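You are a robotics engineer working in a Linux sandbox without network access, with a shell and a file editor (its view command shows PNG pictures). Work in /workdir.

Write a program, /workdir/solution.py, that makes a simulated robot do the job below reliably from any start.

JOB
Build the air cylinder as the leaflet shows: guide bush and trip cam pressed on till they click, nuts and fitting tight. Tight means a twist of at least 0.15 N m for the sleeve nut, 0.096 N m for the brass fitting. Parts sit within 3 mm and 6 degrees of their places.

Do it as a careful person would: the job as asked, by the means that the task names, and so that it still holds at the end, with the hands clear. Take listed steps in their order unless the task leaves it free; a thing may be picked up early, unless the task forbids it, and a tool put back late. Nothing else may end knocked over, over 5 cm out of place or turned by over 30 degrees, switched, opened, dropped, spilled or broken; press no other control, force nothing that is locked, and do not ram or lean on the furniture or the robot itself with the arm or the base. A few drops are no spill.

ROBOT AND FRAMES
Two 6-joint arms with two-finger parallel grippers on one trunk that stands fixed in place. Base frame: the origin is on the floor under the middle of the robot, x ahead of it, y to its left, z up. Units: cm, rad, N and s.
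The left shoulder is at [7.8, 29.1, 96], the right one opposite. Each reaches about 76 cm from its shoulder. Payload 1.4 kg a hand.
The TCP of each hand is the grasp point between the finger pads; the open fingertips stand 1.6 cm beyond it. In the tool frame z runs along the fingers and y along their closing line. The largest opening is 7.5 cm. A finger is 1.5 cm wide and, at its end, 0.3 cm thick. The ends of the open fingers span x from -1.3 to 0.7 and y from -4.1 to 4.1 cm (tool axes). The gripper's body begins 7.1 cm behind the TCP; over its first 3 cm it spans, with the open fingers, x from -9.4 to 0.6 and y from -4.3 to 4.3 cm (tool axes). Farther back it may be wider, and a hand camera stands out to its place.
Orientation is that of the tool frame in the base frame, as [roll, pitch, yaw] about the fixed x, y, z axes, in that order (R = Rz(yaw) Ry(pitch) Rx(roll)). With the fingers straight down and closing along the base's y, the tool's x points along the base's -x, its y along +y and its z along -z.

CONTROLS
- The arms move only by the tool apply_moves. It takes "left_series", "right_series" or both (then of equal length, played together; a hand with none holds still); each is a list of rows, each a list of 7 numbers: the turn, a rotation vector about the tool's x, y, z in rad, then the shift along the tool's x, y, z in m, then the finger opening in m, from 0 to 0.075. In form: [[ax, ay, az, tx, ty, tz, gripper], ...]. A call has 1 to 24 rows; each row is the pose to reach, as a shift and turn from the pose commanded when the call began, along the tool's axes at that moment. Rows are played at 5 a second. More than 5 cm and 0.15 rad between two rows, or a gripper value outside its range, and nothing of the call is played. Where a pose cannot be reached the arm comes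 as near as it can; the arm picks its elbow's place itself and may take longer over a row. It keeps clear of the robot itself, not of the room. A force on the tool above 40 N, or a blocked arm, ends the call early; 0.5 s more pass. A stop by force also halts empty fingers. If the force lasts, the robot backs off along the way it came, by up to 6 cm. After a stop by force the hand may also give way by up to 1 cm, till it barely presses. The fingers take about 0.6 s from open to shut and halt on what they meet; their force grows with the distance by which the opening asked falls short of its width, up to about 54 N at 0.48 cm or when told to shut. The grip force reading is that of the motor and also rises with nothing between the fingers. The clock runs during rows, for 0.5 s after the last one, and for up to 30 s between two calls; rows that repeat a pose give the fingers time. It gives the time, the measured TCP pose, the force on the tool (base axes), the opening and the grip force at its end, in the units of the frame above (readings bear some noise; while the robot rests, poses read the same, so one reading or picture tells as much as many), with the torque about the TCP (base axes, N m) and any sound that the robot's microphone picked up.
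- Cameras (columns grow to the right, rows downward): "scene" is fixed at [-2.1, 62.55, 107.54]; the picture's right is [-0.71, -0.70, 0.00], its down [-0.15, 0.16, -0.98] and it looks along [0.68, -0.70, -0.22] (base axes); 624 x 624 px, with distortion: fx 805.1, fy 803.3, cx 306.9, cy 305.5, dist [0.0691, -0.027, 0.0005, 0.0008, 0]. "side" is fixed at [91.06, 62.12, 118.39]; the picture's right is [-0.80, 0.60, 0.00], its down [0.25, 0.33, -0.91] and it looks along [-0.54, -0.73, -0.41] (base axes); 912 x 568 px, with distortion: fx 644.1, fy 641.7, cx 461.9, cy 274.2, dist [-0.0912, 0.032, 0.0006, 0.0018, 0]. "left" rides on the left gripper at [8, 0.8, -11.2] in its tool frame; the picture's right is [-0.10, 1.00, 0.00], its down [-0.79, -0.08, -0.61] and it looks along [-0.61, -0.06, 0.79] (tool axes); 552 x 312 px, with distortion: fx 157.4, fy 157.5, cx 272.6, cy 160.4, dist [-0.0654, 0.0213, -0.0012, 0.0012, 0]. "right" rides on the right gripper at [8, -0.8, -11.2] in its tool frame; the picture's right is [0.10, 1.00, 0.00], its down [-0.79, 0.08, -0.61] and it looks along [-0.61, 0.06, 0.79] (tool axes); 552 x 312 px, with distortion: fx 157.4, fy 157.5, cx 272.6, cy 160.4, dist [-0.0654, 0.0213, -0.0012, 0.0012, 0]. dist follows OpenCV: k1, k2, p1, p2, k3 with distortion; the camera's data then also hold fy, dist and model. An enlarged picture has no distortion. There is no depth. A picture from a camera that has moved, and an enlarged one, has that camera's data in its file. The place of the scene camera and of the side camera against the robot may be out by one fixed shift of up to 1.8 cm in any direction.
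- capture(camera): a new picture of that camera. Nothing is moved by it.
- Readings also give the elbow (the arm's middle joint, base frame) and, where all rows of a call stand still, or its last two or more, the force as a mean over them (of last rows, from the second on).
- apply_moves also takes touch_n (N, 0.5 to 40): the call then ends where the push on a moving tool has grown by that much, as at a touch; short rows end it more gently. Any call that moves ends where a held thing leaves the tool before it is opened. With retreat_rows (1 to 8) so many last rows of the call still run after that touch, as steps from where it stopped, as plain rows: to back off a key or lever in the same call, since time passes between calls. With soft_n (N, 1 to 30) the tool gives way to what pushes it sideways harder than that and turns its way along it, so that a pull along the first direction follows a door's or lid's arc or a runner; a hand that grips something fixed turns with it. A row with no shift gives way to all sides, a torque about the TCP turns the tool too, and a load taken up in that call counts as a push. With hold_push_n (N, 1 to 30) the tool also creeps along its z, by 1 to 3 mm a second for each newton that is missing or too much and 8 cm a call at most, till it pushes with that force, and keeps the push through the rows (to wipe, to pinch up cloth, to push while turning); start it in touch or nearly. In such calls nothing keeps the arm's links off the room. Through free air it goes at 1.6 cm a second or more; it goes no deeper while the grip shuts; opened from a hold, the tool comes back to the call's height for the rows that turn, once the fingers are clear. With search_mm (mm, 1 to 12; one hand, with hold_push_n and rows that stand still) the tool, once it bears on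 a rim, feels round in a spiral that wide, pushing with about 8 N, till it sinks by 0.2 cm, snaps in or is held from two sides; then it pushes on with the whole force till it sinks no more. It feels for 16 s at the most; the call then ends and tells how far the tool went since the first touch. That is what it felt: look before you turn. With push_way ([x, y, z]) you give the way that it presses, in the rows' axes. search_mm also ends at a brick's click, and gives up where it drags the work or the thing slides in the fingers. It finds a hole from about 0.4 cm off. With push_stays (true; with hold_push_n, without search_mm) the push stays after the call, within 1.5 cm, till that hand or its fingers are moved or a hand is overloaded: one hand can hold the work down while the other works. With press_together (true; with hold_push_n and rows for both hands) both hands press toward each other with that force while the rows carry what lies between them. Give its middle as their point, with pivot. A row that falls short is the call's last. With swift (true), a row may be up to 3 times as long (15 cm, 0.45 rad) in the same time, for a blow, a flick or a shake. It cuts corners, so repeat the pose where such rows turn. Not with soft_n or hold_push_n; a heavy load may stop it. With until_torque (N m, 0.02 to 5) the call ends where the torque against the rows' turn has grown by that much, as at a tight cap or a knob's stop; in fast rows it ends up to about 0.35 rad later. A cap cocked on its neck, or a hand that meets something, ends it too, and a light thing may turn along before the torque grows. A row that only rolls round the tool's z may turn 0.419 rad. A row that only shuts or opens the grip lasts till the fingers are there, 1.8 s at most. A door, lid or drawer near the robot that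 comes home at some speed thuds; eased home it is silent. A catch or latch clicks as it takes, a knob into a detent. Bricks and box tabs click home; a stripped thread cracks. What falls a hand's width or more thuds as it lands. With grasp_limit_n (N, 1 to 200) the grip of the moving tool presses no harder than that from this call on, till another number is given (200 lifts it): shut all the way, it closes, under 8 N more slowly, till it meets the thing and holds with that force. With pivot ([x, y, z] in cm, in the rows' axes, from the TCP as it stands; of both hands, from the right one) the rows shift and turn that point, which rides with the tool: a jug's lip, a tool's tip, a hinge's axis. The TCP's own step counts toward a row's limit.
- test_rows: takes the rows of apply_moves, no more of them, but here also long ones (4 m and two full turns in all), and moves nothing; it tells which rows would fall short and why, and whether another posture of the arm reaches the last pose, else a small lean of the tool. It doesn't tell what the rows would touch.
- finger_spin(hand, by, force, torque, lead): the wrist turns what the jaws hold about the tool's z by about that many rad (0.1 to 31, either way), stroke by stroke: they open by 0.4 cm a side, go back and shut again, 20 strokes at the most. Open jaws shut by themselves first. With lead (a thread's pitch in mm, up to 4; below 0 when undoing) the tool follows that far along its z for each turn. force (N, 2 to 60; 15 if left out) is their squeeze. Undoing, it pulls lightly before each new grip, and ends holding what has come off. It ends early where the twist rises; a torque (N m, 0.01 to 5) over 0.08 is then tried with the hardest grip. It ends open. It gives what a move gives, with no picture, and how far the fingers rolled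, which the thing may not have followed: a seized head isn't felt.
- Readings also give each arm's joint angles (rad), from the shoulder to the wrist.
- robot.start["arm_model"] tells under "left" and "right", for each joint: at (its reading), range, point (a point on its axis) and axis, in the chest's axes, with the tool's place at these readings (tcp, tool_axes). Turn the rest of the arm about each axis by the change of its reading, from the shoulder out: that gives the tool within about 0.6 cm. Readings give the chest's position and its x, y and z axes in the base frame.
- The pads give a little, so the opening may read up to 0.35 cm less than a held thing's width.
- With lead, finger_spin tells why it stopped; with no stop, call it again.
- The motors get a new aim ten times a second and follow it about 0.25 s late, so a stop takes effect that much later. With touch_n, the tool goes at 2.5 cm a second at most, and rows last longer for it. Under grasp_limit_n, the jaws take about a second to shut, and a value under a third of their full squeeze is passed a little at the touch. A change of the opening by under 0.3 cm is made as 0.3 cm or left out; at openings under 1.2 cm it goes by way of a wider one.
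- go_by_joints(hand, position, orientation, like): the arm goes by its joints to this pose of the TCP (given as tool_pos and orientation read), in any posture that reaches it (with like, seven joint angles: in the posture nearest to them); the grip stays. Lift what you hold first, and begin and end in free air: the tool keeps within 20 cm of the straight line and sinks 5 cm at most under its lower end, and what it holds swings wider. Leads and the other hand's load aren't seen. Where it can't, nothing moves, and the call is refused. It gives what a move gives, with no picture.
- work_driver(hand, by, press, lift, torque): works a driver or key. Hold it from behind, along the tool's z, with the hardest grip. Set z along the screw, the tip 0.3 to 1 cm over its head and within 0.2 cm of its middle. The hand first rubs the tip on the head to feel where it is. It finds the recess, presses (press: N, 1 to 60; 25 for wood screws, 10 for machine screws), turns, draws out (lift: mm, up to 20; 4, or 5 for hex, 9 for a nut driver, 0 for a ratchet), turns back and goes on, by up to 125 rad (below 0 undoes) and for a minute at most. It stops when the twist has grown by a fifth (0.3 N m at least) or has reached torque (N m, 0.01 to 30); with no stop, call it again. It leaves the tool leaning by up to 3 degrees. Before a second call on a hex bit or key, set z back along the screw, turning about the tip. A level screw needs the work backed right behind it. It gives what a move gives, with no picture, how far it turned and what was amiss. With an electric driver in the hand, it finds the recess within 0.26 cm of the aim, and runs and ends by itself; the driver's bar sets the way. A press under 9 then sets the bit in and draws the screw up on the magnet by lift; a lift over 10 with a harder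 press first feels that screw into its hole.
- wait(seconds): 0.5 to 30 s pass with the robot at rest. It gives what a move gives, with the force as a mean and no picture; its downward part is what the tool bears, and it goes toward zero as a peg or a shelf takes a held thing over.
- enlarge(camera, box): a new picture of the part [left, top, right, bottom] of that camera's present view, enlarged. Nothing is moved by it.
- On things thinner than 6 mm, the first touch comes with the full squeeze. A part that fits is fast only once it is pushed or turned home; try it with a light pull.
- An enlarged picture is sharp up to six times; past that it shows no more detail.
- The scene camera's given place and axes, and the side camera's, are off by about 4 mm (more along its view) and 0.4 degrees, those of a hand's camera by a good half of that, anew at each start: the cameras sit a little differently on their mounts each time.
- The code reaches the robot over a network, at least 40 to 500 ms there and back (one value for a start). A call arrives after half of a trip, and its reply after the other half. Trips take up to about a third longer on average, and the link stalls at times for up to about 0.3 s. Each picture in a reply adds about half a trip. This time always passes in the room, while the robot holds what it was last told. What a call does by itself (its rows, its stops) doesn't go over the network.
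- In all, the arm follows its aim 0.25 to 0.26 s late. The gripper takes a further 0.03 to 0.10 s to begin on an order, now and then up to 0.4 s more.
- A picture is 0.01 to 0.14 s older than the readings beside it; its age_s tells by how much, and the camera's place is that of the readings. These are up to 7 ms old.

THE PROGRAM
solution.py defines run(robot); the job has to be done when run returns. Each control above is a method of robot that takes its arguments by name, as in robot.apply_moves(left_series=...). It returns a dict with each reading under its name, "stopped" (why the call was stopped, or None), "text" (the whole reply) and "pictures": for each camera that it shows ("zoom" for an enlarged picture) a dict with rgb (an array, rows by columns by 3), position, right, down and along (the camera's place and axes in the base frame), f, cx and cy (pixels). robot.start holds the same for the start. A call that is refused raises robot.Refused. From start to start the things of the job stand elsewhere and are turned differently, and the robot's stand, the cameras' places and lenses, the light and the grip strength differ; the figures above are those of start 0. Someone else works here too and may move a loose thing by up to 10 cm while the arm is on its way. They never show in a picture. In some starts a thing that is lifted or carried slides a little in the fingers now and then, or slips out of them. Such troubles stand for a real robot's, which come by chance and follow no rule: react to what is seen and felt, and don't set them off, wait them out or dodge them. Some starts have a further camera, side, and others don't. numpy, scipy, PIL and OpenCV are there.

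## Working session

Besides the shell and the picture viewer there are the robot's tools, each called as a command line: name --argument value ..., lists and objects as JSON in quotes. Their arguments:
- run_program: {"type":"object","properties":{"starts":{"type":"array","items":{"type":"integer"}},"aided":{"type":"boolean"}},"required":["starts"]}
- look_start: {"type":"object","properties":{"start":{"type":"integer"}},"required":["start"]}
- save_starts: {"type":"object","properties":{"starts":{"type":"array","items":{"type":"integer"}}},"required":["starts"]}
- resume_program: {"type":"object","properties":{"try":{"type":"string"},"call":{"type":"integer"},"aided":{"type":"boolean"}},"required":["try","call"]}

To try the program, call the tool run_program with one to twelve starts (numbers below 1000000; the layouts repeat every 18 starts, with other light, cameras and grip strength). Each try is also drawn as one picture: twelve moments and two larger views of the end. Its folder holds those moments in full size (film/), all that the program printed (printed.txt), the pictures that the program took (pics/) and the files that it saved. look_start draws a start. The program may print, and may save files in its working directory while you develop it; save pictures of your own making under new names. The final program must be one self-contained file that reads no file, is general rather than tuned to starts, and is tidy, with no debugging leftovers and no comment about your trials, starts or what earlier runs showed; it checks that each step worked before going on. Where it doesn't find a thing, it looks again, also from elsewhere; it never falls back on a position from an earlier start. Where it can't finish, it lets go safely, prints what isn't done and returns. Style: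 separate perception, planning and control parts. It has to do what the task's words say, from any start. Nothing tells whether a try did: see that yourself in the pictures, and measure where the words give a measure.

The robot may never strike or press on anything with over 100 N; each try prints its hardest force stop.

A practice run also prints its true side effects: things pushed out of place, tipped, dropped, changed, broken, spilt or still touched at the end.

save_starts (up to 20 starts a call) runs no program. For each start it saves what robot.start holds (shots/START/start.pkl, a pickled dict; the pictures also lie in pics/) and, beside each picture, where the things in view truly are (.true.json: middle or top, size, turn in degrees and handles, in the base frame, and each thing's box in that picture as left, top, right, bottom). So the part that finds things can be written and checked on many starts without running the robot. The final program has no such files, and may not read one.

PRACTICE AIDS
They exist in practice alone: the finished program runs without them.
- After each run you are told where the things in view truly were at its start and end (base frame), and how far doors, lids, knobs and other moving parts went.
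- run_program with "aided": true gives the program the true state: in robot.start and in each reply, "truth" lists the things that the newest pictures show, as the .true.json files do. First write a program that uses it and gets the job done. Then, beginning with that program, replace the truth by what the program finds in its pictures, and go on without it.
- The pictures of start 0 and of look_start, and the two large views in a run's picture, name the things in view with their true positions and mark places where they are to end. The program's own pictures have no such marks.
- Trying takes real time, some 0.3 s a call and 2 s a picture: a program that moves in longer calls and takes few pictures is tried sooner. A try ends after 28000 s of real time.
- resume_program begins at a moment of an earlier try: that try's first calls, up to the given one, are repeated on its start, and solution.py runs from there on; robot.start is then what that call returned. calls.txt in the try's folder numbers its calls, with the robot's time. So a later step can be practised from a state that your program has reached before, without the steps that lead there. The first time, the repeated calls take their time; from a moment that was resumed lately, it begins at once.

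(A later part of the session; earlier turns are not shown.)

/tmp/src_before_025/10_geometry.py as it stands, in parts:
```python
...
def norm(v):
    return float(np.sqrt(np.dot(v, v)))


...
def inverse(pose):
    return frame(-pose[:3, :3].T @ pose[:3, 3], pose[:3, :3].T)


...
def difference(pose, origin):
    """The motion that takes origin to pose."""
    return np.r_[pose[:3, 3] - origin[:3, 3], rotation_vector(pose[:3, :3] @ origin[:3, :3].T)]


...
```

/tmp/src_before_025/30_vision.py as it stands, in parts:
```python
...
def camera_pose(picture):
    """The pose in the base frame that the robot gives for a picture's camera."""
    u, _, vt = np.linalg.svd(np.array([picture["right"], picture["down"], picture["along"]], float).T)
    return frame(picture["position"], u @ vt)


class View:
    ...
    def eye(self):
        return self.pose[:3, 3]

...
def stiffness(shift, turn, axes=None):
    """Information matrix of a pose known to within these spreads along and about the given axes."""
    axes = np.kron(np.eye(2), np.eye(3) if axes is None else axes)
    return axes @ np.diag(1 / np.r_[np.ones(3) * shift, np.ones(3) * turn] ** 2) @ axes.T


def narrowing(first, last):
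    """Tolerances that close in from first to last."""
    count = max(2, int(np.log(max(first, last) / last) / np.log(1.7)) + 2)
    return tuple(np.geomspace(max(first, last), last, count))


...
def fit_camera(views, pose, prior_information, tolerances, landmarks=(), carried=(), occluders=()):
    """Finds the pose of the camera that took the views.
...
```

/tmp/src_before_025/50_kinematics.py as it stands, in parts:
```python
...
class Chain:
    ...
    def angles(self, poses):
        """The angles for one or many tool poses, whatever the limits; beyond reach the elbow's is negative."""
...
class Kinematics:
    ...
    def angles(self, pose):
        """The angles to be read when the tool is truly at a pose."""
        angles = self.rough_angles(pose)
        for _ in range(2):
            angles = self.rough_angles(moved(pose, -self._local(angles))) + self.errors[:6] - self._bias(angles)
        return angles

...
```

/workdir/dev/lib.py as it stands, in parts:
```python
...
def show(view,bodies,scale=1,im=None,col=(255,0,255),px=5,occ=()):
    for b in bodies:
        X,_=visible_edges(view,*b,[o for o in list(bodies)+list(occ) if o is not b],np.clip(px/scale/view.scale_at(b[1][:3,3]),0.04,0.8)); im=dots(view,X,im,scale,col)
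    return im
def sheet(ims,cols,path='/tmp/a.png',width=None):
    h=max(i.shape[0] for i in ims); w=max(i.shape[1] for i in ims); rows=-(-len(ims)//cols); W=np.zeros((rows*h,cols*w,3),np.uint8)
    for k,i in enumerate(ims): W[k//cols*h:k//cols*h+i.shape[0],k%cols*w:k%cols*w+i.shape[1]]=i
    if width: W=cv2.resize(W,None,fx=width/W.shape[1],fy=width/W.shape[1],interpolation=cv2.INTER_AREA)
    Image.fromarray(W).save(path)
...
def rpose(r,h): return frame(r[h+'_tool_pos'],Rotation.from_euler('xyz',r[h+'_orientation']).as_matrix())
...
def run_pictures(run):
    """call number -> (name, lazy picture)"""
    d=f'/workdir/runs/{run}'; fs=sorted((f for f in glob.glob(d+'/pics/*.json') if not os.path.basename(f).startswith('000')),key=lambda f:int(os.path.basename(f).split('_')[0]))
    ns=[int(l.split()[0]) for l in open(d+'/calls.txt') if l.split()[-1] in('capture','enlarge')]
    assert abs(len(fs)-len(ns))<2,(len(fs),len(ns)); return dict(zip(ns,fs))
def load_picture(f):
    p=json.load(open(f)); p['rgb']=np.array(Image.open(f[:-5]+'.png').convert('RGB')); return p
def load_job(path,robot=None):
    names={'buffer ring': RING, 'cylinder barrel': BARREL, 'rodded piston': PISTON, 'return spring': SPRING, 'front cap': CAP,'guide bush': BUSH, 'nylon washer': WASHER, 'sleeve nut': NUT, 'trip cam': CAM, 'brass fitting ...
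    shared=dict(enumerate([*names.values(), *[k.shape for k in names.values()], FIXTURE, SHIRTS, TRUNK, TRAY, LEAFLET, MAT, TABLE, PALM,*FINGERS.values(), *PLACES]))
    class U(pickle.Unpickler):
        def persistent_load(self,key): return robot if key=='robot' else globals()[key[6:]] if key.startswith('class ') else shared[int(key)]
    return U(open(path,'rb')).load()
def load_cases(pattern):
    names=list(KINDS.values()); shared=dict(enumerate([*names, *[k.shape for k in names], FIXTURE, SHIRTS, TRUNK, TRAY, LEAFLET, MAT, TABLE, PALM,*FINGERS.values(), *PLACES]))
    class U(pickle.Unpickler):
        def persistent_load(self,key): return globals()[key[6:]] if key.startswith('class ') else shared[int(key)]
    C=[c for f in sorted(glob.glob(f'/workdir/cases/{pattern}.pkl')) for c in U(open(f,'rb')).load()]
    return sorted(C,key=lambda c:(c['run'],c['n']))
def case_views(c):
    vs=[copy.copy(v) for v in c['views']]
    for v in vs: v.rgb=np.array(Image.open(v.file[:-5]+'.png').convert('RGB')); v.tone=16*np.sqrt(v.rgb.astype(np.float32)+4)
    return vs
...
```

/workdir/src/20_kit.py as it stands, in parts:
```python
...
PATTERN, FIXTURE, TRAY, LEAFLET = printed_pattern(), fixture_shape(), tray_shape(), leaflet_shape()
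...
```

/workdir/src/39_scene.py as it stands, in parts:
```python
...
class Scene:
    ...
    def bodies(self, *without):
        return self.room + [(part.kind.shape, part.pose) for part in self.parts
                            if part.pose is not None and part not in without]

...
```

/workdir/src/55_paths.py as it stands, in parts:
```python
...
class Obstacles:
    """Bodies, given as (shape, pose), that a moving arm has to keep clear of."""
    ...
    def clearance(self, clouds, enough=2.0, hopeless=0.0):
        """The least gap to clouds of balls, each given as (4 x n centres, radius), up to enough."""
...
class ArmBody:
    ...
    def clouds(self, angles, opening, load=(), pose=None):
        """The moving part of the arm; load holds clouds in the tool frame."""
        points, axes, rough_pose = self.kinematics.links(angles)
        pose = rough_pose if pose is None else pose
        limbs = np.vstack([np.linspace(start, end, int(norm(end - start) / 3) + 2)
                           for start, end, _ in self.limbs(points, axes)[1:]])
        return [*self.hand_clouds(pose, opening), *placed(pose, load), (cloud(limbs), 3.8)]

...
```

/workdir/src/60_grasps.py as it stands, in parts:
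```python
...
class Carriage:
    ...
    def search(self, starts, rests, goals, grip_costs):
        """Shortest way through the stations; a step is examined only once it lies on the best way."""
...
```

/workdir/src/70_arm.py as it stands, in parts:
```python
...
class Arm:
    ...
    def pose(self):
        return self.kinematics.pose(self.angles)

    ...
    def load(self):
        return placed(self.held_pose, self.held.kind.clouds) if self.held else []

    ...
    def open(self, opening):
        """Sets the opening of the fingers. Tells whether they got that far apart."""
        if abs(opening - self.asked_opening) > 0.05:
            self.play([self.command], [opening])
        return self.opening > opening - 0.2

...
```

View /tmp/a.png

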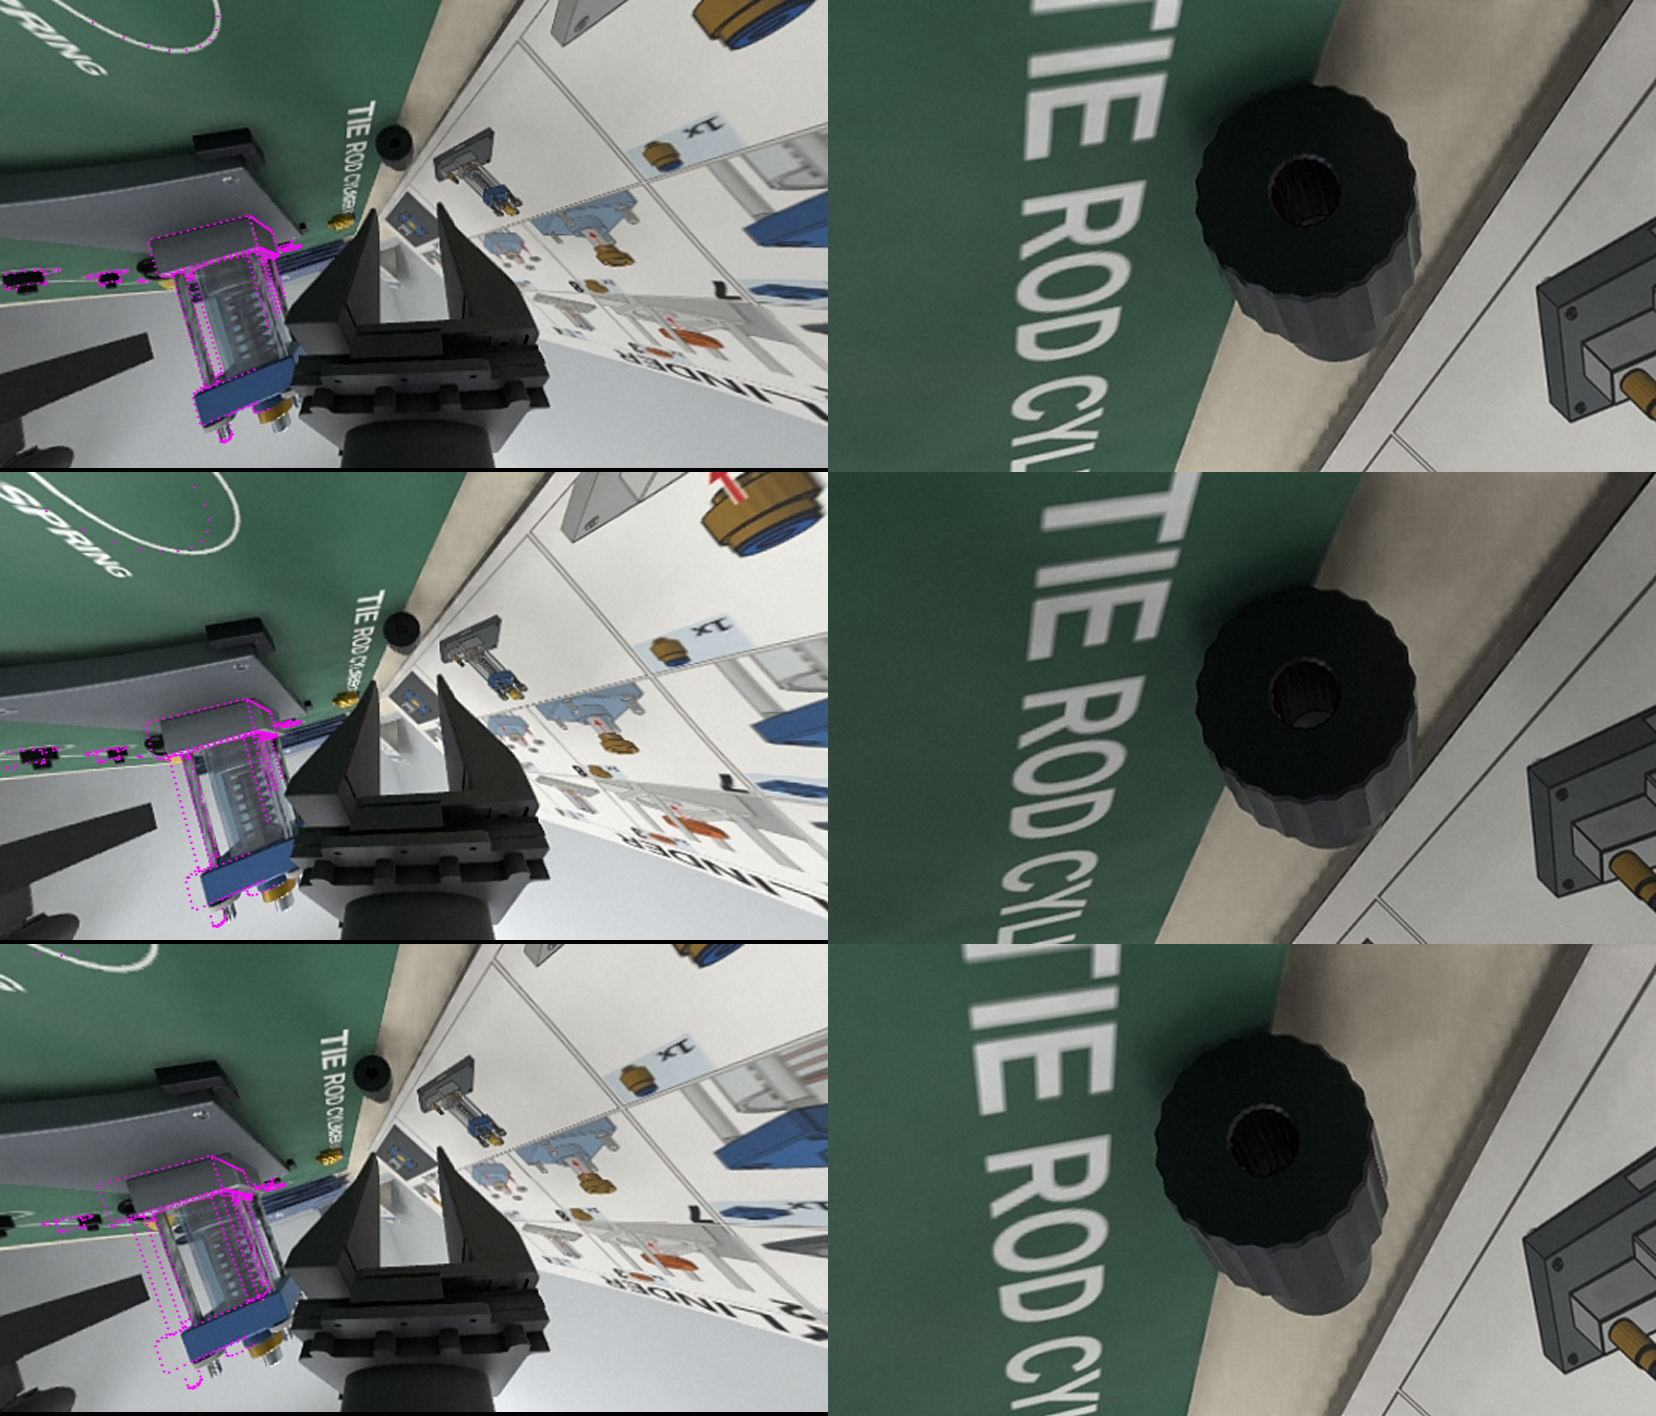

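```bash
cd /workdir && sed -n '/STEP 11 /,$p' runs/024_start38/log.txt | sed 's/  */ /g' | cut -c1-220; awk '$1>=476' runs/024_start38/trace.txt | sed 's/  */ /g' | cut -c1-240
```

```text
1834 866 #476 STEP 11 screw on a sleeve nut
1835 866 #476 STATE 11
1835 866 #476 misfit sleeve nut 63.56 
1845 866 #476 PLAN sleeve nut 4.0 [l t50 l-40 r4 c0.3 at [12.7 6.8 1.3]] [l t50 l-40 r2 c0.2 at [-16. -22.5 1.1]]
1856 883 #479 travel left 3 q [-0.148 1.252 0.734 0.565 0.631 0.966] lag [ 0.023 -0.172 -0.09 -0.005 0.004 -0.005]
1859 883 #481 hand left doubt 0.15 share 0.56 found 132 [-0.437 0.052 0.138 0.002 -0.005 -0.001]
1864 883 #482 lying sleeve nut merit 0.85 [ 0.32 0.034 0.04 -0.01 -0.004 -0.01 ] | at [13.02 6.86 1.13] tilt 89.9 | true [12.9 6.9 1.1] tilt 90
1864 883 #482 misfit sleeve nut 63.38 
1873 883 #482 PLAN sleeve nut 4.2 [l t51 l-40 r4 c0.5 at [13. 6.9 1.4]] [l t50 l-40 r2 c0.2 at [-16. -22.5 1.1]]
1879 894 #483 travel left 2 q [-0.142 1.336 0.588 0.65 0.641 0.971] lag [-0.373 -0.065 -0.784 0.005 0.024 -0.002]
1885 894 #487 hand left doubt 0.15 share 0.38 found 88 [ 0.003 0.013 -0.058 0.001 0.001 -0.001]
1890 894 #488 lying sleeve nut merit 0.78 [ 0.704 -0.083 0.115 -0.017 -0.007 0.013] | at [13.73 6.78 1.24] tilt 91.0 | true [12.9 6.9 1.1] tilt 90
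1892 900 #489 misfit sleeve nut 62.86 
1901 900 #489 PLAN sleeve nut 4.5 [l t52 l-40 r4 c0.8 at [13.7 6.8 1.5]] [l t50 l-40 r2 c0.2 at [-16. -22.5 1.1]]
1905 907 #490 travel left 2 q [-0.138 1.341 0.536 0.622 0.656 0.953] lag [ 0.5 -0.089 1.115 -0.009 -0.029 -0.007]
1908 907 #492 hand left doubt 0.16 share 0.34 found 84 [ 0.042 -0.001 -0.015 -0.001 0.001 0. ]
1910 907 #493 lying sleeve nut merit 0.64 [ 0.302 -0.105 -0.15 0.017 0.007 -0.016] | at [14.03 6.67 1.09] tilt 89.9 | true [12.9 6.9 1.1] tilt 90
1910 907 #493 misfit sleeve nut 63.54 
477 875.6 apply_moves left 1 [0. 0. 0. 0. 0. 0. 3.6] {} pos [51.95, 4.85, 92.7] F [-0.9, 0.2, -0.5] T [0.02, -0.01, 0.03] w 3.65 0.1 None {}
478 881.2 apply_moves left 22 [ 0.82 -0.252 1.067 -8.017 3.368 16.898 3.6 ] {} pos [68.42, 12.63, 87.02] F [1.2, -0.2, 0.4] T [0.0, 0.0, 0.02] w 3.65 0.1 None {}
479 882.8 apply_moves left 3 [ 0.155 -0.055 -0.016 6.311 -2.881 3.651 3.6 ] {} pos [66.93, 14.02, 79.4] F [-4.8, 1.2, -0.1] T [-0.01, -0.03, 0.01] w 3.65 0.0 None {}
483 893.9 apply_moves left 3 [ 0.008 -0.014 0. -0.038 0.7 0.345 3.6 ] {} pos [67.31, 14.11, 78.63] F [4.4, -1.1, -0.6] T [-0.02, 0.08, -0.01] w 3.65 0.0 None {}
489 900.0 apply_moves left 1 [-0.003 -0.003 0.004 -0.622 0.264 -0.514 3.6 ] {} pos [67.93, 14.02, 80.26] F [2.4, -0.1, 0.1] T [-0.01, -0.02, 0.0] w 3.65 0.2 None {}
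490 906.7 apply_moves left 1 [-0.028 -0.023 -0.001 -0.125 0.853 0.314 3.6 ] {} pos [68.87, 14.0, 80.6] F [3.9, -0.1, -0.4] T [0.04, 0.02, 0.03] w 3.65 0.1 None {}
```

```bash
cd /workdir && export OMP_NUM_THREADS=1 OPENBLAS_NUM_THREADS=1; cat > /tmp/h38.py <<'EOF'
exec(open('/workdir/dev/lib.py').read())
C=[c for c in load_cases('024_start38_*') if c['who']=='hand']; ims=[]
job=load_job(glob.glob('runs/024_start38/state_11_*')[0])[0]; arm=job.rig.arms[0]
print([ (p[:3,3],np.arctan2(p[1,0],p[0,0])) for s,p in job.scene.room])
for c in C:
    vs=case_views(c)
    for info,tol in ((c['information']/9,0.7),(c['information']/100,1.5),(stiffness(1.0,0.04),1.5),(stiffness(1.0,0.04),2.0)):
        t0=time.time(); f=fit_camera(vs,c['pose'],info,narrowing(tol,0.07),**c['bodies'])
        print(c['n'],tol,'share %.2f'%f.share,difference(f.pose,c['pose']),'%.1fs'%(time.time()-t0))
    T0,T1=c['pose']@inverse(c['mount']),f.pose@inverse(c['mount'])
    print('  tool',T1[:3,3],difference(T1,T0),'joints',arm.kinematics.angles(T1)-arm.kinematics.angles(T0))
    for s,p in job.scene.bodies():
        g=Obstacles([(s,p)]).clearance(arm.body.clouds(c['angles'],3.6,pose=T1),3,-9)
        if g<2.5: print('   gap',p[:3,3],g,[round(Obstacles([(s,p)]).clearance([cl],3,-9),1) for cl in arm.body.clouds(c['angles'],3.6,pose=T1)])
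    v=vs[0]; v.pose=f.pose; ims.append(show(v,[(PATTERN,np.eye(4)),(FIXTURE,np.eye(4)),job.scene.room[-1]],scale=1.5))
sheet(ims,2)
EOF
python3 /tmp/h38.py
```

```text
[(array([0., 0., 0.]), np.float64(0.0)), (array([0., 0., 0.]), np.float64(0.0)), (array([-54.271,  -5.475, -74.642]), np.float64(0.0005169340132108092)), (array([ 2.91 , 32.696,  0.208]), np.float64(0.0014611776105403244)), (array([16.64 ,  1.831,  0.213]), np.float64(-0.01235595490199888))]
481 0.7 share 0.56 [-0.437  0.052  0.138  0.002 -0.005 -0.001] 0.2s
481 1.5 share 0.56 [-0.452  0.061  0.161  0.003 -0.006 -0.   ] 0.3s
481 1.5 share 0.56 [-0.452  0.062  0.162  0.003 -0.006 -0.   ] 0.3s
481 2.0 share 0.56 [-0.451  0.061  0.162  0.003 -0.006 -0.   ] 0.3s
  tool [11.541  8.154  6.061] [-0.447  0.064  0.155  0.003 -0.006 -0.   ] joints [-0.001 -0.043  0.082 -0.043 -0.003  0.002]
   gap [ 0.025 -0.054 12.785] 2.4775314807891844 [3, 3, 2.5, 3, 2.6, 3, 3, 3]
487 0.7 share 0.40 [-0.162 -0.054 -0.068  0.004  0.004 -0.003] 0.3s
487 1.5 share 0.59 [-0.641  0.061 -0.064  0.002  0.001  0.   ] 0.3s
487 1.5 share 0.59 [-0.641  0.06  -0.064  0.002  0.001  0.   ] 0.3s
487 2.0 share 0.59 [-0.641  0.06  -0.065  0.002  0.001  0.   ] 0.3s
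  tool [11.424  8.331  5.198] [-0.642  0.063 -0.094  0.002  0.001  0.   ] joints [-0.001 -0.049  0.101 -0.051 -0.002  0.001]
   gap [ 0.025 -0.054 12.785] 2.181498575210571 [3, 3, 2.2, 3, 2.4, 3, 3, 3]
   gap [12.705  6.827  1.086] 1.9887008666992188 [2.0, 2.4, 3, 3, 3, 3, 3, 3]
492 0.7 share 0.39 [-0.219  0.096 -0.001  0.    -0.    -0.006] 0.2s
492 1.5 share 0.55 [-1.011  0.134  0.    -0.001 -0.004  0.   ] 0.3s
492 1.5 share 0.55 [-1.012  0.134  0.002 -0.001 -0.004  0.   ] 0.3s
492 2.0 share 0.55 [-1.013  0.135  0.004 -0.001 -0.004  0.   ] 0.4s
  tool [12.353  8.269  7.068] [-1.008  0.134  0.029 -0.001 -0.004  0.   ] joints [ 0.    -0.087  0.177 -0.093  0.    -0.   ]
```

```bash
cd /workdir && export OMP_NUM_THREADS=1 OPENBLAS_NUM_THREADS=1; cat > /tmp/h39.py <<'EOF'
exec(open('/workdir/dev/lib.py').read())
job=load_job(glob.glob('runs/024_start38/state_11_*')[0])[0]; arm=job.rig.arms[0]
f=open('runs/024_start38/replies.pkl','rb'); R={}
while True:
    try: r=pickle.load(f); R[r[0]]=r
    except EOFError: break
print('crank',arm.chain.crank,arm.chain.upper,arm.chain.fore,arm.chain.neck,arm.chain.low, arm.chain.high)
for n in range(476,494):
    r=R[n][3]
    if 'left_tool_pos' in r: print(n,R[n][1],r['time_s'],r['left_tool_pos'],np.array(r['left_joint angles']),arm.chain.angles(rpose(r,'left')),'cmd',R[n][4]['left'][:3,3])
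    else: print(n,R[n][1],R[n][2].get('camera'),list(r))
P=run_pictures('024_start38')
for n in range(480,494):
    if n in P and R[n][2]['camera']=='left': p=json.load(open(P[n])); T=camera_pose(p)@inverse(arm.given_mount); print(n,T[:3,3],arm.chain.angles(T))
print(arm.kinematics.errors[:24].reshape(4,6),arm.kinematics.errors[24:])
for a,_,_ in arm.kinematics.sightings: print(a)
EOF
python3 /tmp/h39.py
```

```text
crank 0.24028620040695747 26.396874815023086 25.221088398401843 7.398332187427868 [-3.019 -1.536  0.54  -1.536 -1.536 -2.059] [2.583 2.059 3.054 1.536 1.536 2.059]
476 enlarge scene ['stopped', '5.99 times; it has an f, cx and cy of its own', 'truth']
477 apply_moves 875.6 [51.95, 4.85, 92.7] [0.646 0.663 0.    1.271 0.668 2.196 0.661] [-0.646  0.664  1.268  0.672 -0.625 -0.661] cmd [51.944  4.931 92.792]
478 apply_moves 881.2 [68.42, 12.63, 87.02] [ 0.206  1.122  0.     0.717  0.579  1.121 -0.873] [-0.207  1.12   0.721  0.576  0.449  0.87 ] cmd [51.944  4.931 92.792]
479 apply_moves 882.8 [66.93, 14.02, 79.4] [ 0.147  1.251  0.     0.737  0.564  0.941 -0.965] [-0.147  1.252  0.734  0.565  0.631  0.966] cmd [68.283 12.775 87.077]
480 capture left ['stopped', 'taken', 'truth']
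481 enlarge left ['stopped', '5.82 times; it has an f, cx and cy of its own', 'truth']
482 enlarge scene ['stopped', '6.00 times; it has an f, cx and cy of its own', 'truth']
483 apply_moves 893.9 [67.31, 14.11, 78.63] [ 0.143  1.335  0.     0.588  0.651  0.93  -0.972] [-0.143  1.336  0.588  0.65   0.641  0.971] cmd [66.907 14.192 79.49 ]
484 capture left ['stopped', 'taken', 'truth']
485 enlarge left ['stopped', '5.86 times; it has an f, cx and cy of its own', 'truth']
486 capture left ['stopped', 'taken', 'truth']
487 enlarge left ['stopped', '5.86 times; it has an f, cx and cy of its own', 'truth']
488 enlarge scene ['stopped', '6.00 times; it has an f, cx and cy of its own', 'truth']
489 apply_moves 900.0 [67.93, 14.02, 80.26] [ 0.14   1.318  0.     0.576  0.648  0.916 -0.974] [-0.139  1.322  0.569  0.652  0.655  0.977] cmd [67.31 14.11 78.63]
490 apply_moves 906.7 [68.87, 14.0, 80.6] [ 0.136  1.34   0.     0.538  0.621  0.915 -0.953] [-0.136  1.341  0.536  0.622  0.656  0.953] cmd [67.452 14.105 79.467]
491 capture left ['stopped', 'taken', 'truth']
492 enlarge left ['stopped', '5.64 times; it has an f, cx and cy of its own', 'truth']
493 enlarge scene ['stopped', '6.00 times; it has an f, cx and cy of its own', 'truth']
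480 [67.004 14.095 79.389] [-0.145  1.257  0.724  0.57   0.632  0.967]
481 [67.004 14.095 79.379] [-0.145  1.258  0.724  0.57   0.632  0.967]
484 [67.585 14.169 78.869] [-0.141  1.34   0.575  0.65   0.642  0.972]
485 [67.485 14.2   78.69 ] [-0.14   1.342  0.576  0.652  0.642  0.973]
486 [67.485 14.2   78.692] [-0.14   1.342  0.577  0.651  0.642  0.973]
487 [67.485 14.2   78.692] [-0.14   1.342  0.577  0.651  0.642  0.973]
491 [68.862 14.057 80.349] [-0.135  1.347  0.532  0.623  0.659  0.954]
492 [68.863 14.068 80.35 ] [-0.135  1.347  0.532  0.623  0.659  0.954]
[[ 0.004  0.013  0.008 -0.109 -0.002 -0.022]
 [ 0.     0.    -0.     0.001 -0.     0.   ]
 [ 0.     0.     0.     0.002  0.007  0.001]
 [-0.002 -0.007 -0.011 -0.006 -0.    -0.001]] [-1.959 -1.13  -2.519  0.003 -0.019  0.002  0.051 -0.055  0.071  0.    -0.002  0.   ]
[-0.247  0.333  1.388  1.22   0.003  0.018]
[0.239 0.684 0.973 1.206 0.104 0.251]
[-0.368  0.426  1.349  0.968 -0.324 -0.513]
[-0.816  0.598  2.264  0.171 -0.69   1.886]
[-0.768  1.111  0.796  0.893 -1.032 -1.056]
[-0.339  0.785  1.883 -0.47   0.41   0.237]
[-0.335  0.495  1.777 -0.08   0.411  0.24 ]
[-0.042  1.205  0.875  0.309 -0.321  0.091]
[-1.103  1.132  0.774  1.402 -0.663  1.523]
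[-0.977  0.833  1.17   0.986 -0.644 -1.174]
[-0.499  0.777  0.771  1.067 -0.289 -0.393]
[0.214 0.497 1.6   1.096 0.698 1.496]
[-0.472  0.714  0.9    0.947 -0.121 -0.146]
[-0.469  0.695  1.267  0.594 -0.122 -0.146]
[-0.468  0.773  0.647  1.114 -0.121 -0.149]
[-0.205  1.099  0.802  0.798 -0.469 -0.657]
[-0.39   0.763  1.269  0.569  0.271  0.334]
[-0.388  0.762  0.826  1.006  0.271  0.335]
[-0.028  0.888  1.296  1.05   0.704  1.565]
[-0.514  0.762  1.284  0.569 -0.311 -0.387]
[-0.514  0.726  1.067  0.793 -0.316 -0.392]
[-0.399  0.865  0.68   1.121  0.237  0.347]
[-0.715  0.563  2.103 -0.011 -0.678 -0.74 ]
[-0.223  0.92   0.808  1.005  0.76   0.908]
[-0.2    0.898  1.064  0.738  0.845  0.887]
[-0.2    0.881  0.937  0.876  0.843  0.891]
[-0.293  0.631  1.771  0.695  0.518  1.262]
[-0.383  0.75   1.161  0.847  0.222  0.384]
[-0.381  0.757  0.995  1.013  0.224  0.391]
[-0.897  0.777  1.659  0.352 -0.755 -0.948]
[-0.65   0.696  1.379  0.533 -0.634 -0.67 ]
[-0.648  0.662  1.279  0.66  -0.63  -0.66 ]
```

```bash
cd /workdir && export OMP_NUM_THREADS=1 OPENBLAS_NUM_THREADS=1; cat > /tmp/h39.py <<'EOF'
exec(open('/workdir/dev/lib.py').read())
f=open('runs/024_start38/replies.pkl','rb'); R={}
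while True:
    try: r=pickle.load(f); R[r[0]]=r
    except EOFError: break
for n in (477,479,483,489,490):
    r=R[n][3]; print(n,{k:v for k,v in r.items() if k!='truth' and not k.startswith('right')})
for n in (482,488,493): print(n,[(t['name'],t['centre']) for t in R[n][3]['truth']])
P=run_pictures('024_start38')
sheet([cv2.resize(load_picture(P[n])['rgb'],(624,624)) for n in (482,488,493)],3)
EOF
python3 /tmp/h39.py | cut -c1-900; cat runs/024_start38/printed.txt | tail -5; ls runs/024_start38/film | tail -3
```

```text
477 {'stopped': None, 'time_s': 875.6, 'left_tool_pos': [51.95, 4.85, 92.7], 'left_orientation': [3.025, 0.794, -2.997], 'left_wrist_force': [-0.9, 0.2, -0.5], 'left_mean force': [-1.35, 0.99, -0.74], 'left_torque': [0.02, -0.01, 0.03], 'left_grip_width': 3.65, 'left_gripper_force': 0.1, 'left_joint angles': [0.646, 0.663, 0.0, 1.271, 0.668, 2.196, 0.661], 'left_elbow': [20.61, 19.02, 116.79], "left joints allow a turn about the tool's z of": [2.793, -1.396], 'chest position': [0.01, 0.01, 95.99], 'chest axes': [[1.0, 0.0, 0.0], [0.0, 1.0, 0.0], [0.0, 0.0, 1.0]]}
479 {'stopped': None, 'time_s': 882.8, 'left_tool_pos': [66.93, 14.02, 79.4], 'left_orientation': [2.88, 0.803, 1.719], 'left_wrist_force': [-4.8, 1.2, -0.1], 'left_torque': [-0.01, -0.03, 0.01], 'left_grip_width': 3.65, 'left_gripper_force': 0.0, 'left_joint angles': [0.147, 1.251, 0.0, 0.737, 0.564, 0.941, -0.965], 'left_elbow': [32.79, 25.99, 104.3], "left joints allow a turn about the tool's z of": [1.047, -0.349], 'chest position': [0.01, 0.01, 95.99], 'chest axes': [[1.0, 0.0, 0.0], [0.0, 1.0, 0.0], [0.0, 0.0, 1.0]]}
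483 {'stopped': None, 'time_s': 893.9, 'left_tool_pos': [67.31, 14.11, 78.63], 'left_orientation': [2.911, 0.803, 1.737], 'left_wrist_force': [4.4, -1.1, -0.6], 'left_torque': [-0.02, 0.08, -0.01], 'left_grip_width': 3.65, 'left_gripper_force': 0.0, 'left_joint angles': [0.143, 1.335, 0.0, 0.588, 0.651, 0.93, -0.972], 'left_elbow': [33.39, 26.11, 102.09], "left joints allow a turn about the tool's z of": [1.047, -0.175], 'chest position': [0.01, 0.01, 95.99], 'chest axes': [[1.0, 0.0, 0.0], [0.0, 1.0, 0.0], [0.0, 0.0, 1.0]]}
489 {'stopped': None, 'time_s': 900.0, 'left_tool_pos': [67.93, 14.02, 80.26], 'left_orientation': [2.866, 0.822, 1.696], 'left_wrist_force': [2.4, -0.1, 0.1], 'left_torque': [-0.01, -0.02, 0.0], 'left_grip_width': 3.65, 'left_gripper_force': 0.2, 'left_joint angles': [0.14, 1.318, 0.0, 0.576, 0.648, 0.916, -0.974], 'left_elbow': [33.31, 26.2, 102.59], "left joints allow a turn about the tool's z of": [1.047, -0.175], 'chest position': [0.02, 0.01, 95.99], 'chest axes': [[1.0, 0.0, -0.0001], [0.0, 1.0, 0.0], [0.0001, 0.0, 1.0]]}
490 {'stopped': None, 'time_s': 906.7, 'left_tool_pos': [68.87, 14.0, 80.6], 'left_orientation': [2.829, 0.841, 1.686], 'left_wrist_force': [3.9, -0.1, -0.4], 'left_torque': [0.04, 0.02, 0.03], 'left_grip_width': 3.65, 'left_gripper_force': 0.1, 'left_joint angles': [0.136, 1.34, 0.0, 0.538, 0.621, 0.915, -0.953], 'left_elbow': [33.41, 26.18, 101.98], "left joints allow a turn about the tool's z of": [1.047, -0.175], 'chest position': [-0.0, 0.01, 95.99], 'chest axes': [[1.0, 0.0, 0.0001], [0.0, 1.0, 0.0], [-0.0001, 0.0, 1.0]]}
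482 [('buffer ring', [54.1, 6.0, 78.5]), ('cylinder barrel', [54.1, 6.0, 82.2]), ('rodded piston', [54.2, 5.9, 85.2]), ('return spring', [54.1, 6.0, 83.4]), ('front cap', [54.1, 5.9, 87.6]), ('nylon washer', [51.9, 8.2, 88.2]), ('nylon washer', [56.3, 8.2, 88.2]), ('nylon washer', [56.3, 3.8, 88.2]), ('nylon washer', [51.9, 3.8, 88.2]), ('guide bush', [54.1, 5.9, 89.2]), ('sleeve nut', [48.6, -13.3, 75.9]), ('sleeve nut', [37.9, 7.2, 75.9]), ('sleeve nut', [67.0, 12.9, 75.9]), ('sleeve nut', [46.1, 0.1, 75.9]), ('trip cam', [44.3, -5.2, 76.0]), ('brass fitting', [63.7, -2.7, 75.7])]
488 [('buffer ring', [54.1, 6.0, 78.5]), ('cylinder barrel', [54.1, 6.0, 82.2]), ('rodded piston', [54.2, 5.9, 85.2]), ('return spring', [54.1, 6.0, 83.4]), ('front cap', [54.1, 5.9, 87.6]), ('nylon washer', [51.9, 8.2, 88.2]), ('nylon washer', [56.3, 8.2, 88.2]), ('nylon washer', [56.3, 3.8, 88.2]), ('nylon washer', [51.9, 3.8, 88.2]), ('guide bush', [54.1, 5.9, 89.2]), ('sleeve nut', [48.6, -13.3, 75.9]), ('sleeve nut', [37.9, 7.2, 75.9]), ('sleeve nut', [67.0, 12.9, 75.9]), ('sleeve nut', [46.1, 0.1, 75.9]), ('trip cam', [44.3, -5.2, 76.0]), ('brass fitting', [63.7, -2.7, 75.7])]
493 [('buffer ring', [54.1, 6.0, 78.5]), ('cylinder barrel', [54.1, 6.0, 82.2]), ('rodded piston', [54.2, 5.9, 85.2]), ('return spring', [54.1, 6.0, 83.4]), ('front cap', [54.1, 5.9, 87.6]), ('nylon washer', [51.9, 8.2, 88.2]), ('nylon washer', [56.3, 8.2, 88.2]), ('nylon washer', [56.3, 3.8, 88.2]), ('nylon washer', [51.9, 3.8, 88.2]), ('guide bush', [54.1, 5.9, 89.2]), ('sleeve nut', [48.6, -13.3, 75.9]), ('sleeve nut', [37.9, 7.2, 75.9]), ('sleeve nut', [67.0, 12.9, 75.9]), ('sleeve nut', [46.1, 0.1, 75.9]), ('trip cam', [44.3, -5.2, 76.0]), ('brass fitting', [63.7, -2.7, 75.7])]
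09_596s.png
10_736s.png
11_909s.png
```

View /tmp/a.png

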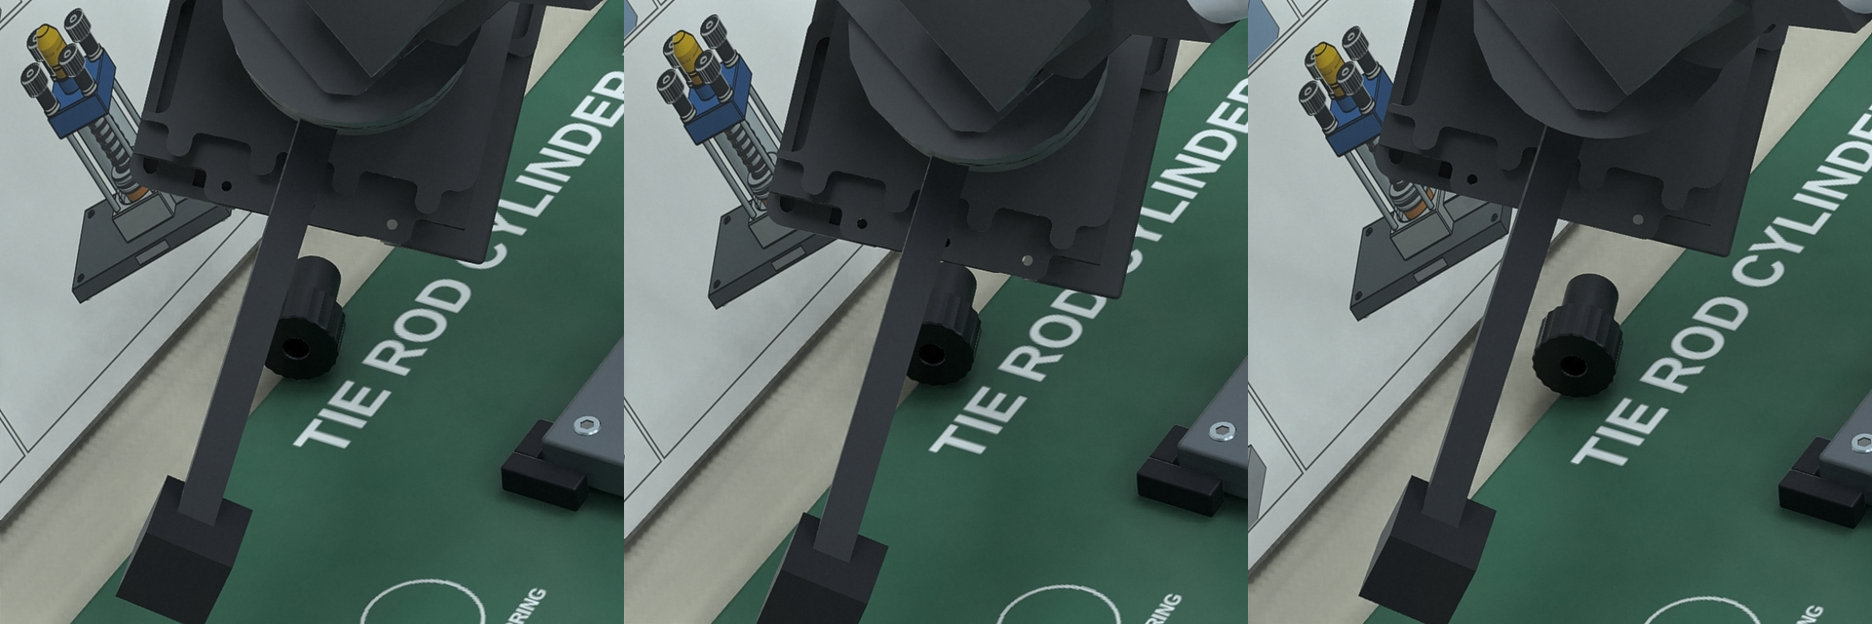

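```bash
cd /workdir && cat > /tmp/elb.py <<'EOF'
import re,glob,numpy as np
rows=[]
for d in sorted(glob.glob('runs/02[234]_*')):
    q=None; k=0
    try: L=open(d+'/log.txt').read().split('\n')
    except: continue
    for a,b in zip(L,L[1:]):
        m=re.search(r'travel (\w+) \d+ q \[(.*?)\] lag \[(.*?)\]',a); h=re.search(r'#(\d+) hand (\w+) doubt (\S+) share (\S+) found (\d+) \[(.*?)\]',b)
        if m and h and m[1]==h[2] and float(h[3])<0.5:
            q=np.array(m[2].split(),float); e=np.array(h[6].split(),float); lag=np.array(m[3].split(),float)
            rows.append((q[2],e[0]*np.cos(q[0])+e[1]*np.sin(q[0]),e[2],float(h[4]),np.linalg.norm(lag[:3]),q[1],d[5:],h[1]))
A=np.array([r[:6] for r in rows])
for lo,hi in ((0,.6),(.6,.65),(.65,.7),(.7,.75),(.75,.8),(.8,.9),(.9,1.1),(1.1,1.5),(1.5,3)):
    s=A[(A[:,0]>=lo)&(A[:,0]<hi)]
    print(lo,hi,len(s),'radial mean %.2f sd %.2f min %.2f | z sd %.2f | share min %.2f mean %.2f | lag %.2f max %.2f'%(s[:,1].mean(),s[:,1].std(),s[:,1].min(),s[:,2].std(),s[:,3].min(),s[:,3].mean(),s[:,4].mean(),s[:,4].max()))
for r in sorted(rows):
    if r[0]<0.68 or abs(r[1])>0.3 or r[3]<0.45: print(np.round(r[:6],2),r[6:])
EOF
python3 /tmp/elb.py
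```

```text
0 0.6 4 radial mean -0.01 sd 0.04 min -0.06 | z sd 0.05 | share min 0.34 mean 0.48 | lag 0.78 max 1.23
0.6 0.65 9 radial mean -0.03 sd 0.04 min -0.10 | z sd 0.04 | share min 0.00 mean 0.59 | lag 0.20 max 0.41
0.65 0.7 11 radial mean -0.13 sd 0.16 min -0.54 | z sd 0.06 | share min 0.49 mean 0.61 | lag 0.30 max 0.60
0.7 0.75 17 radial mean -0.07 sd 0.11 min -0.44 | z sd 0.06 | share min 0.53 mean 0.64 | lag 0.21 max 0.42
0.75 0.8 25 radial mean -0.04 sd 0.06 min -0.21 | z sd 0.05 | share min 0.51 mean 0.66 | lag 0.30 max 0.84
0.8 0.9 96 radial mean -0.02 sd 0.05 min -0.17 | z sd 0.04 | share min 0.00 mean 0.64 | lag 0.22 max 0.69
0.9 1.1 277 radial mean -0.02 sd 0.04 min -0.14 | z sd 0.04 | share min 0.00 mean 0.64 | lag 0.21 max 1.97
1.1 1.5 564 radial mean -0.00 sd 0.04 min -0.18 | z sd 0.04 | share min 0.36 mean 0.68 | lag 0.18 max 1.21
1.5 3 429 radial mean -0.01 sd 0.05 min -0.19 | z sd 0.04 | share min 0.35 mean 0.66 | lag 0.20 max 0.84
[ 0.54  0.04 -0.02  0.34  1.23  1.34] ('024_start38', '492')
[ 0.56 -0.03  0.08  0.67  0.94  1.27] ('024_start36', '225')
[ 0.58 -0.06 -0.    0.54  0.07  0.84] ('024_start49', '394')
[ 0.59  0.   -0.06  0.38  0.87  1.34] ('024_start38', '487')
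[0.6  0.03 0.   0.72 0.12 0.78] ('024_start51', '224')
[ 0.6  -0.05  0.09  0.64  0.18  1.09] ('024_start42', '489')
[ 0.61 -0.07  0.03  0.63  0.08  0.87] ('024_start70', '175')
[ 0.62 -0.1  -0.05  0.78  0.31  0.84] ('024_start47', '235')
[ 0.62 -0.06  0.05  0.62  0.06  0.89] ('024_start70', '384')
[0.63 0.   0.   0.   0.23 1.3 ] ('023_start2', '946')
[ 0.63 -0.06  0.02  0.7   0.41  0.79] ('024_start70', '221')
[ 0.64 -0.02  0.02  0.49  0.2   0.85] ('023_start4', '350')
[0.64 0.02 0.1  0.73 0.25 1.23] ('024_start49', '500')
[ 0.66 -0.03 -0.14  0.6   0.18  0.81] ('023_start4', '147')
[ 0.66 -0.02  0.01  0.57  0.27  0.84] ('024_start47', '413')
[ 0.67 -0.04 -0.    0.7   0.18  0.98] ('024_start36', '1225')
[ 0.67 -0.03 -0.17  0.6   0.36  1.27] ('023_start4', '182')
[ 0.67 -0.36 -0.1   0.54  0.52  0.98] ('024_start45', '191')
[ 0.67 -0.01 -0.02  0.58  0.15  0.86] ('024_start45', '404')
[ 0.67 -0.15  0.04  0.71  0.2   0.98] ('024_start36', '1347')
[ 0.67 -0.09 -0.04  0.61  0.1   0.84] ('023_start11', '289')
[ 0.69 -0.54  0.01  0.49  0.6   1.23] ('024_start45', '589')
[ 0.73 -0.44  0.14  0.56  0.2   1.25] ('024_start38', '481')
[0.8  0.04 0.02 0.27 0.32 0.92] ('023_start2', '457')
[0.84 0.   0.   0.   0.3  1.16] ('023_start4', '1164')
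[ 0.9   0.02 -0.03  0.21  0.24  0.85] ('023_start2', '490')
[ 0.95 -0.07 -0.03  0.4   0.12  1.15] ('024_start49', '1418')
[ 0.95 -0.09  0.02  0.39  0.42  1.14] ('024_start49', '1413')
[ 0.97  0.03 -0.01  0.36  0.09  0.69] ('023_start0', '298')
[ 1.   -0.01 -0.01  0.43  0.96  0.9 ] ('024_start49', '333')
[1.   0.   0.   0.   0.29 0.99] ('023_start0', '150')
[ 1.02 -0.01 -0.01  0.09  0.17  0.99] ('024_start36', '185')
[ 1.04 -0.01 -0.01  0.43  0.06  0.67] ('023_start2', '970')
[ 1.11 -0.02 -0.05  0.36  1.21  0.92] ('023_start13', '197')
[ 1.24 -0.05  0.01  0.44  0.45  0.71] ('023_start4', '504')
[ 1.58 -0.01  0.05  0.43  0.17  0.82] ('024_start49', '872')
[ 1.61 -0.02  0.03  0.42  0.16  0.23] ('023_start12', '516')
[ 1.62 -0.02  0.11  0.42  0.35  0.37] ('023_start4', '862')
[ 1.64 -0.   -0.04  0.37  0.15  0.75] ('024_start49', '1498')
[ 1.94  0.02 -0.02  0.44  0.21  0.24] ('024_start39', '890')
[ 2.01 -0.18 -0.02  0.35  0.14  0.58] ('023_start2', '282')
[ 2.12 -0.03  0.08  0.44  0.09  0.4 ] ('024_start42', '1226')
[ 2.19 -0.01  0.    0.41  0.69  0.29] ('023_start7', '291')
```

```bash
cd /workdir && export OMP_NUM_THREADS=1 OPENBLAS_NUM_THREADS=1; cat > /tmp/kfit.py <<'EOF'
exec(open('/workdir/dev/lib.py').read())
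out=[]
for d in sorted(glob.glob('runs/02[34]_*')):
    fs=sorted(glob.glob(d+'/state_*.pkl'),key=lambda f:int(f.split('_')[-1][:-4]))
    S={'left':{}, 'right':{}}
    for f in fs[1::2]+fs[-1:]:
        try: job,T,_=load_job(f)
        except Exception as e: print(f,e); continue
        for a in job.rig.arms:
            for s in a.kinematics.sightings: S[a.side][tuple(s[0].round(4))]=s
    for a in job.rig.arms:
        out.append((d[5:],a.side,a.chain,a.kinematics.kit_origin,T.get('origin'),a.kinematics.errors,list(S[a.side].values())))
pickle.dump([(r,s,c.__dict__,k,o,e,x) for r,s,c,k,o,e,x in out],open('/tmp/sight_all.pkl','wb'))
for r,s,c,k,o,e,x in out:
    print(r,s,len(x),'minbend %.2f'%(min(q[0][2] for q in x)-0.24),'off',e[:6],'base',e[24:27]-(k-o))
EOF
python3 /tmp/kfit.py
```

```text
Traceback (most recent call last):
  File "/tmp/kfit.py", line 15, in <module>
    print(r,s,len(x),'minbend %.2f'%(min(q[0][2] for q in x)-0.24),'off',e[:6],'base',e[24:27]-(k-o))
                                                                                      ~~~~~~~~^^~~~~
ValueError: operands could not be broadcast together with shapes (0,) (3,) 
```

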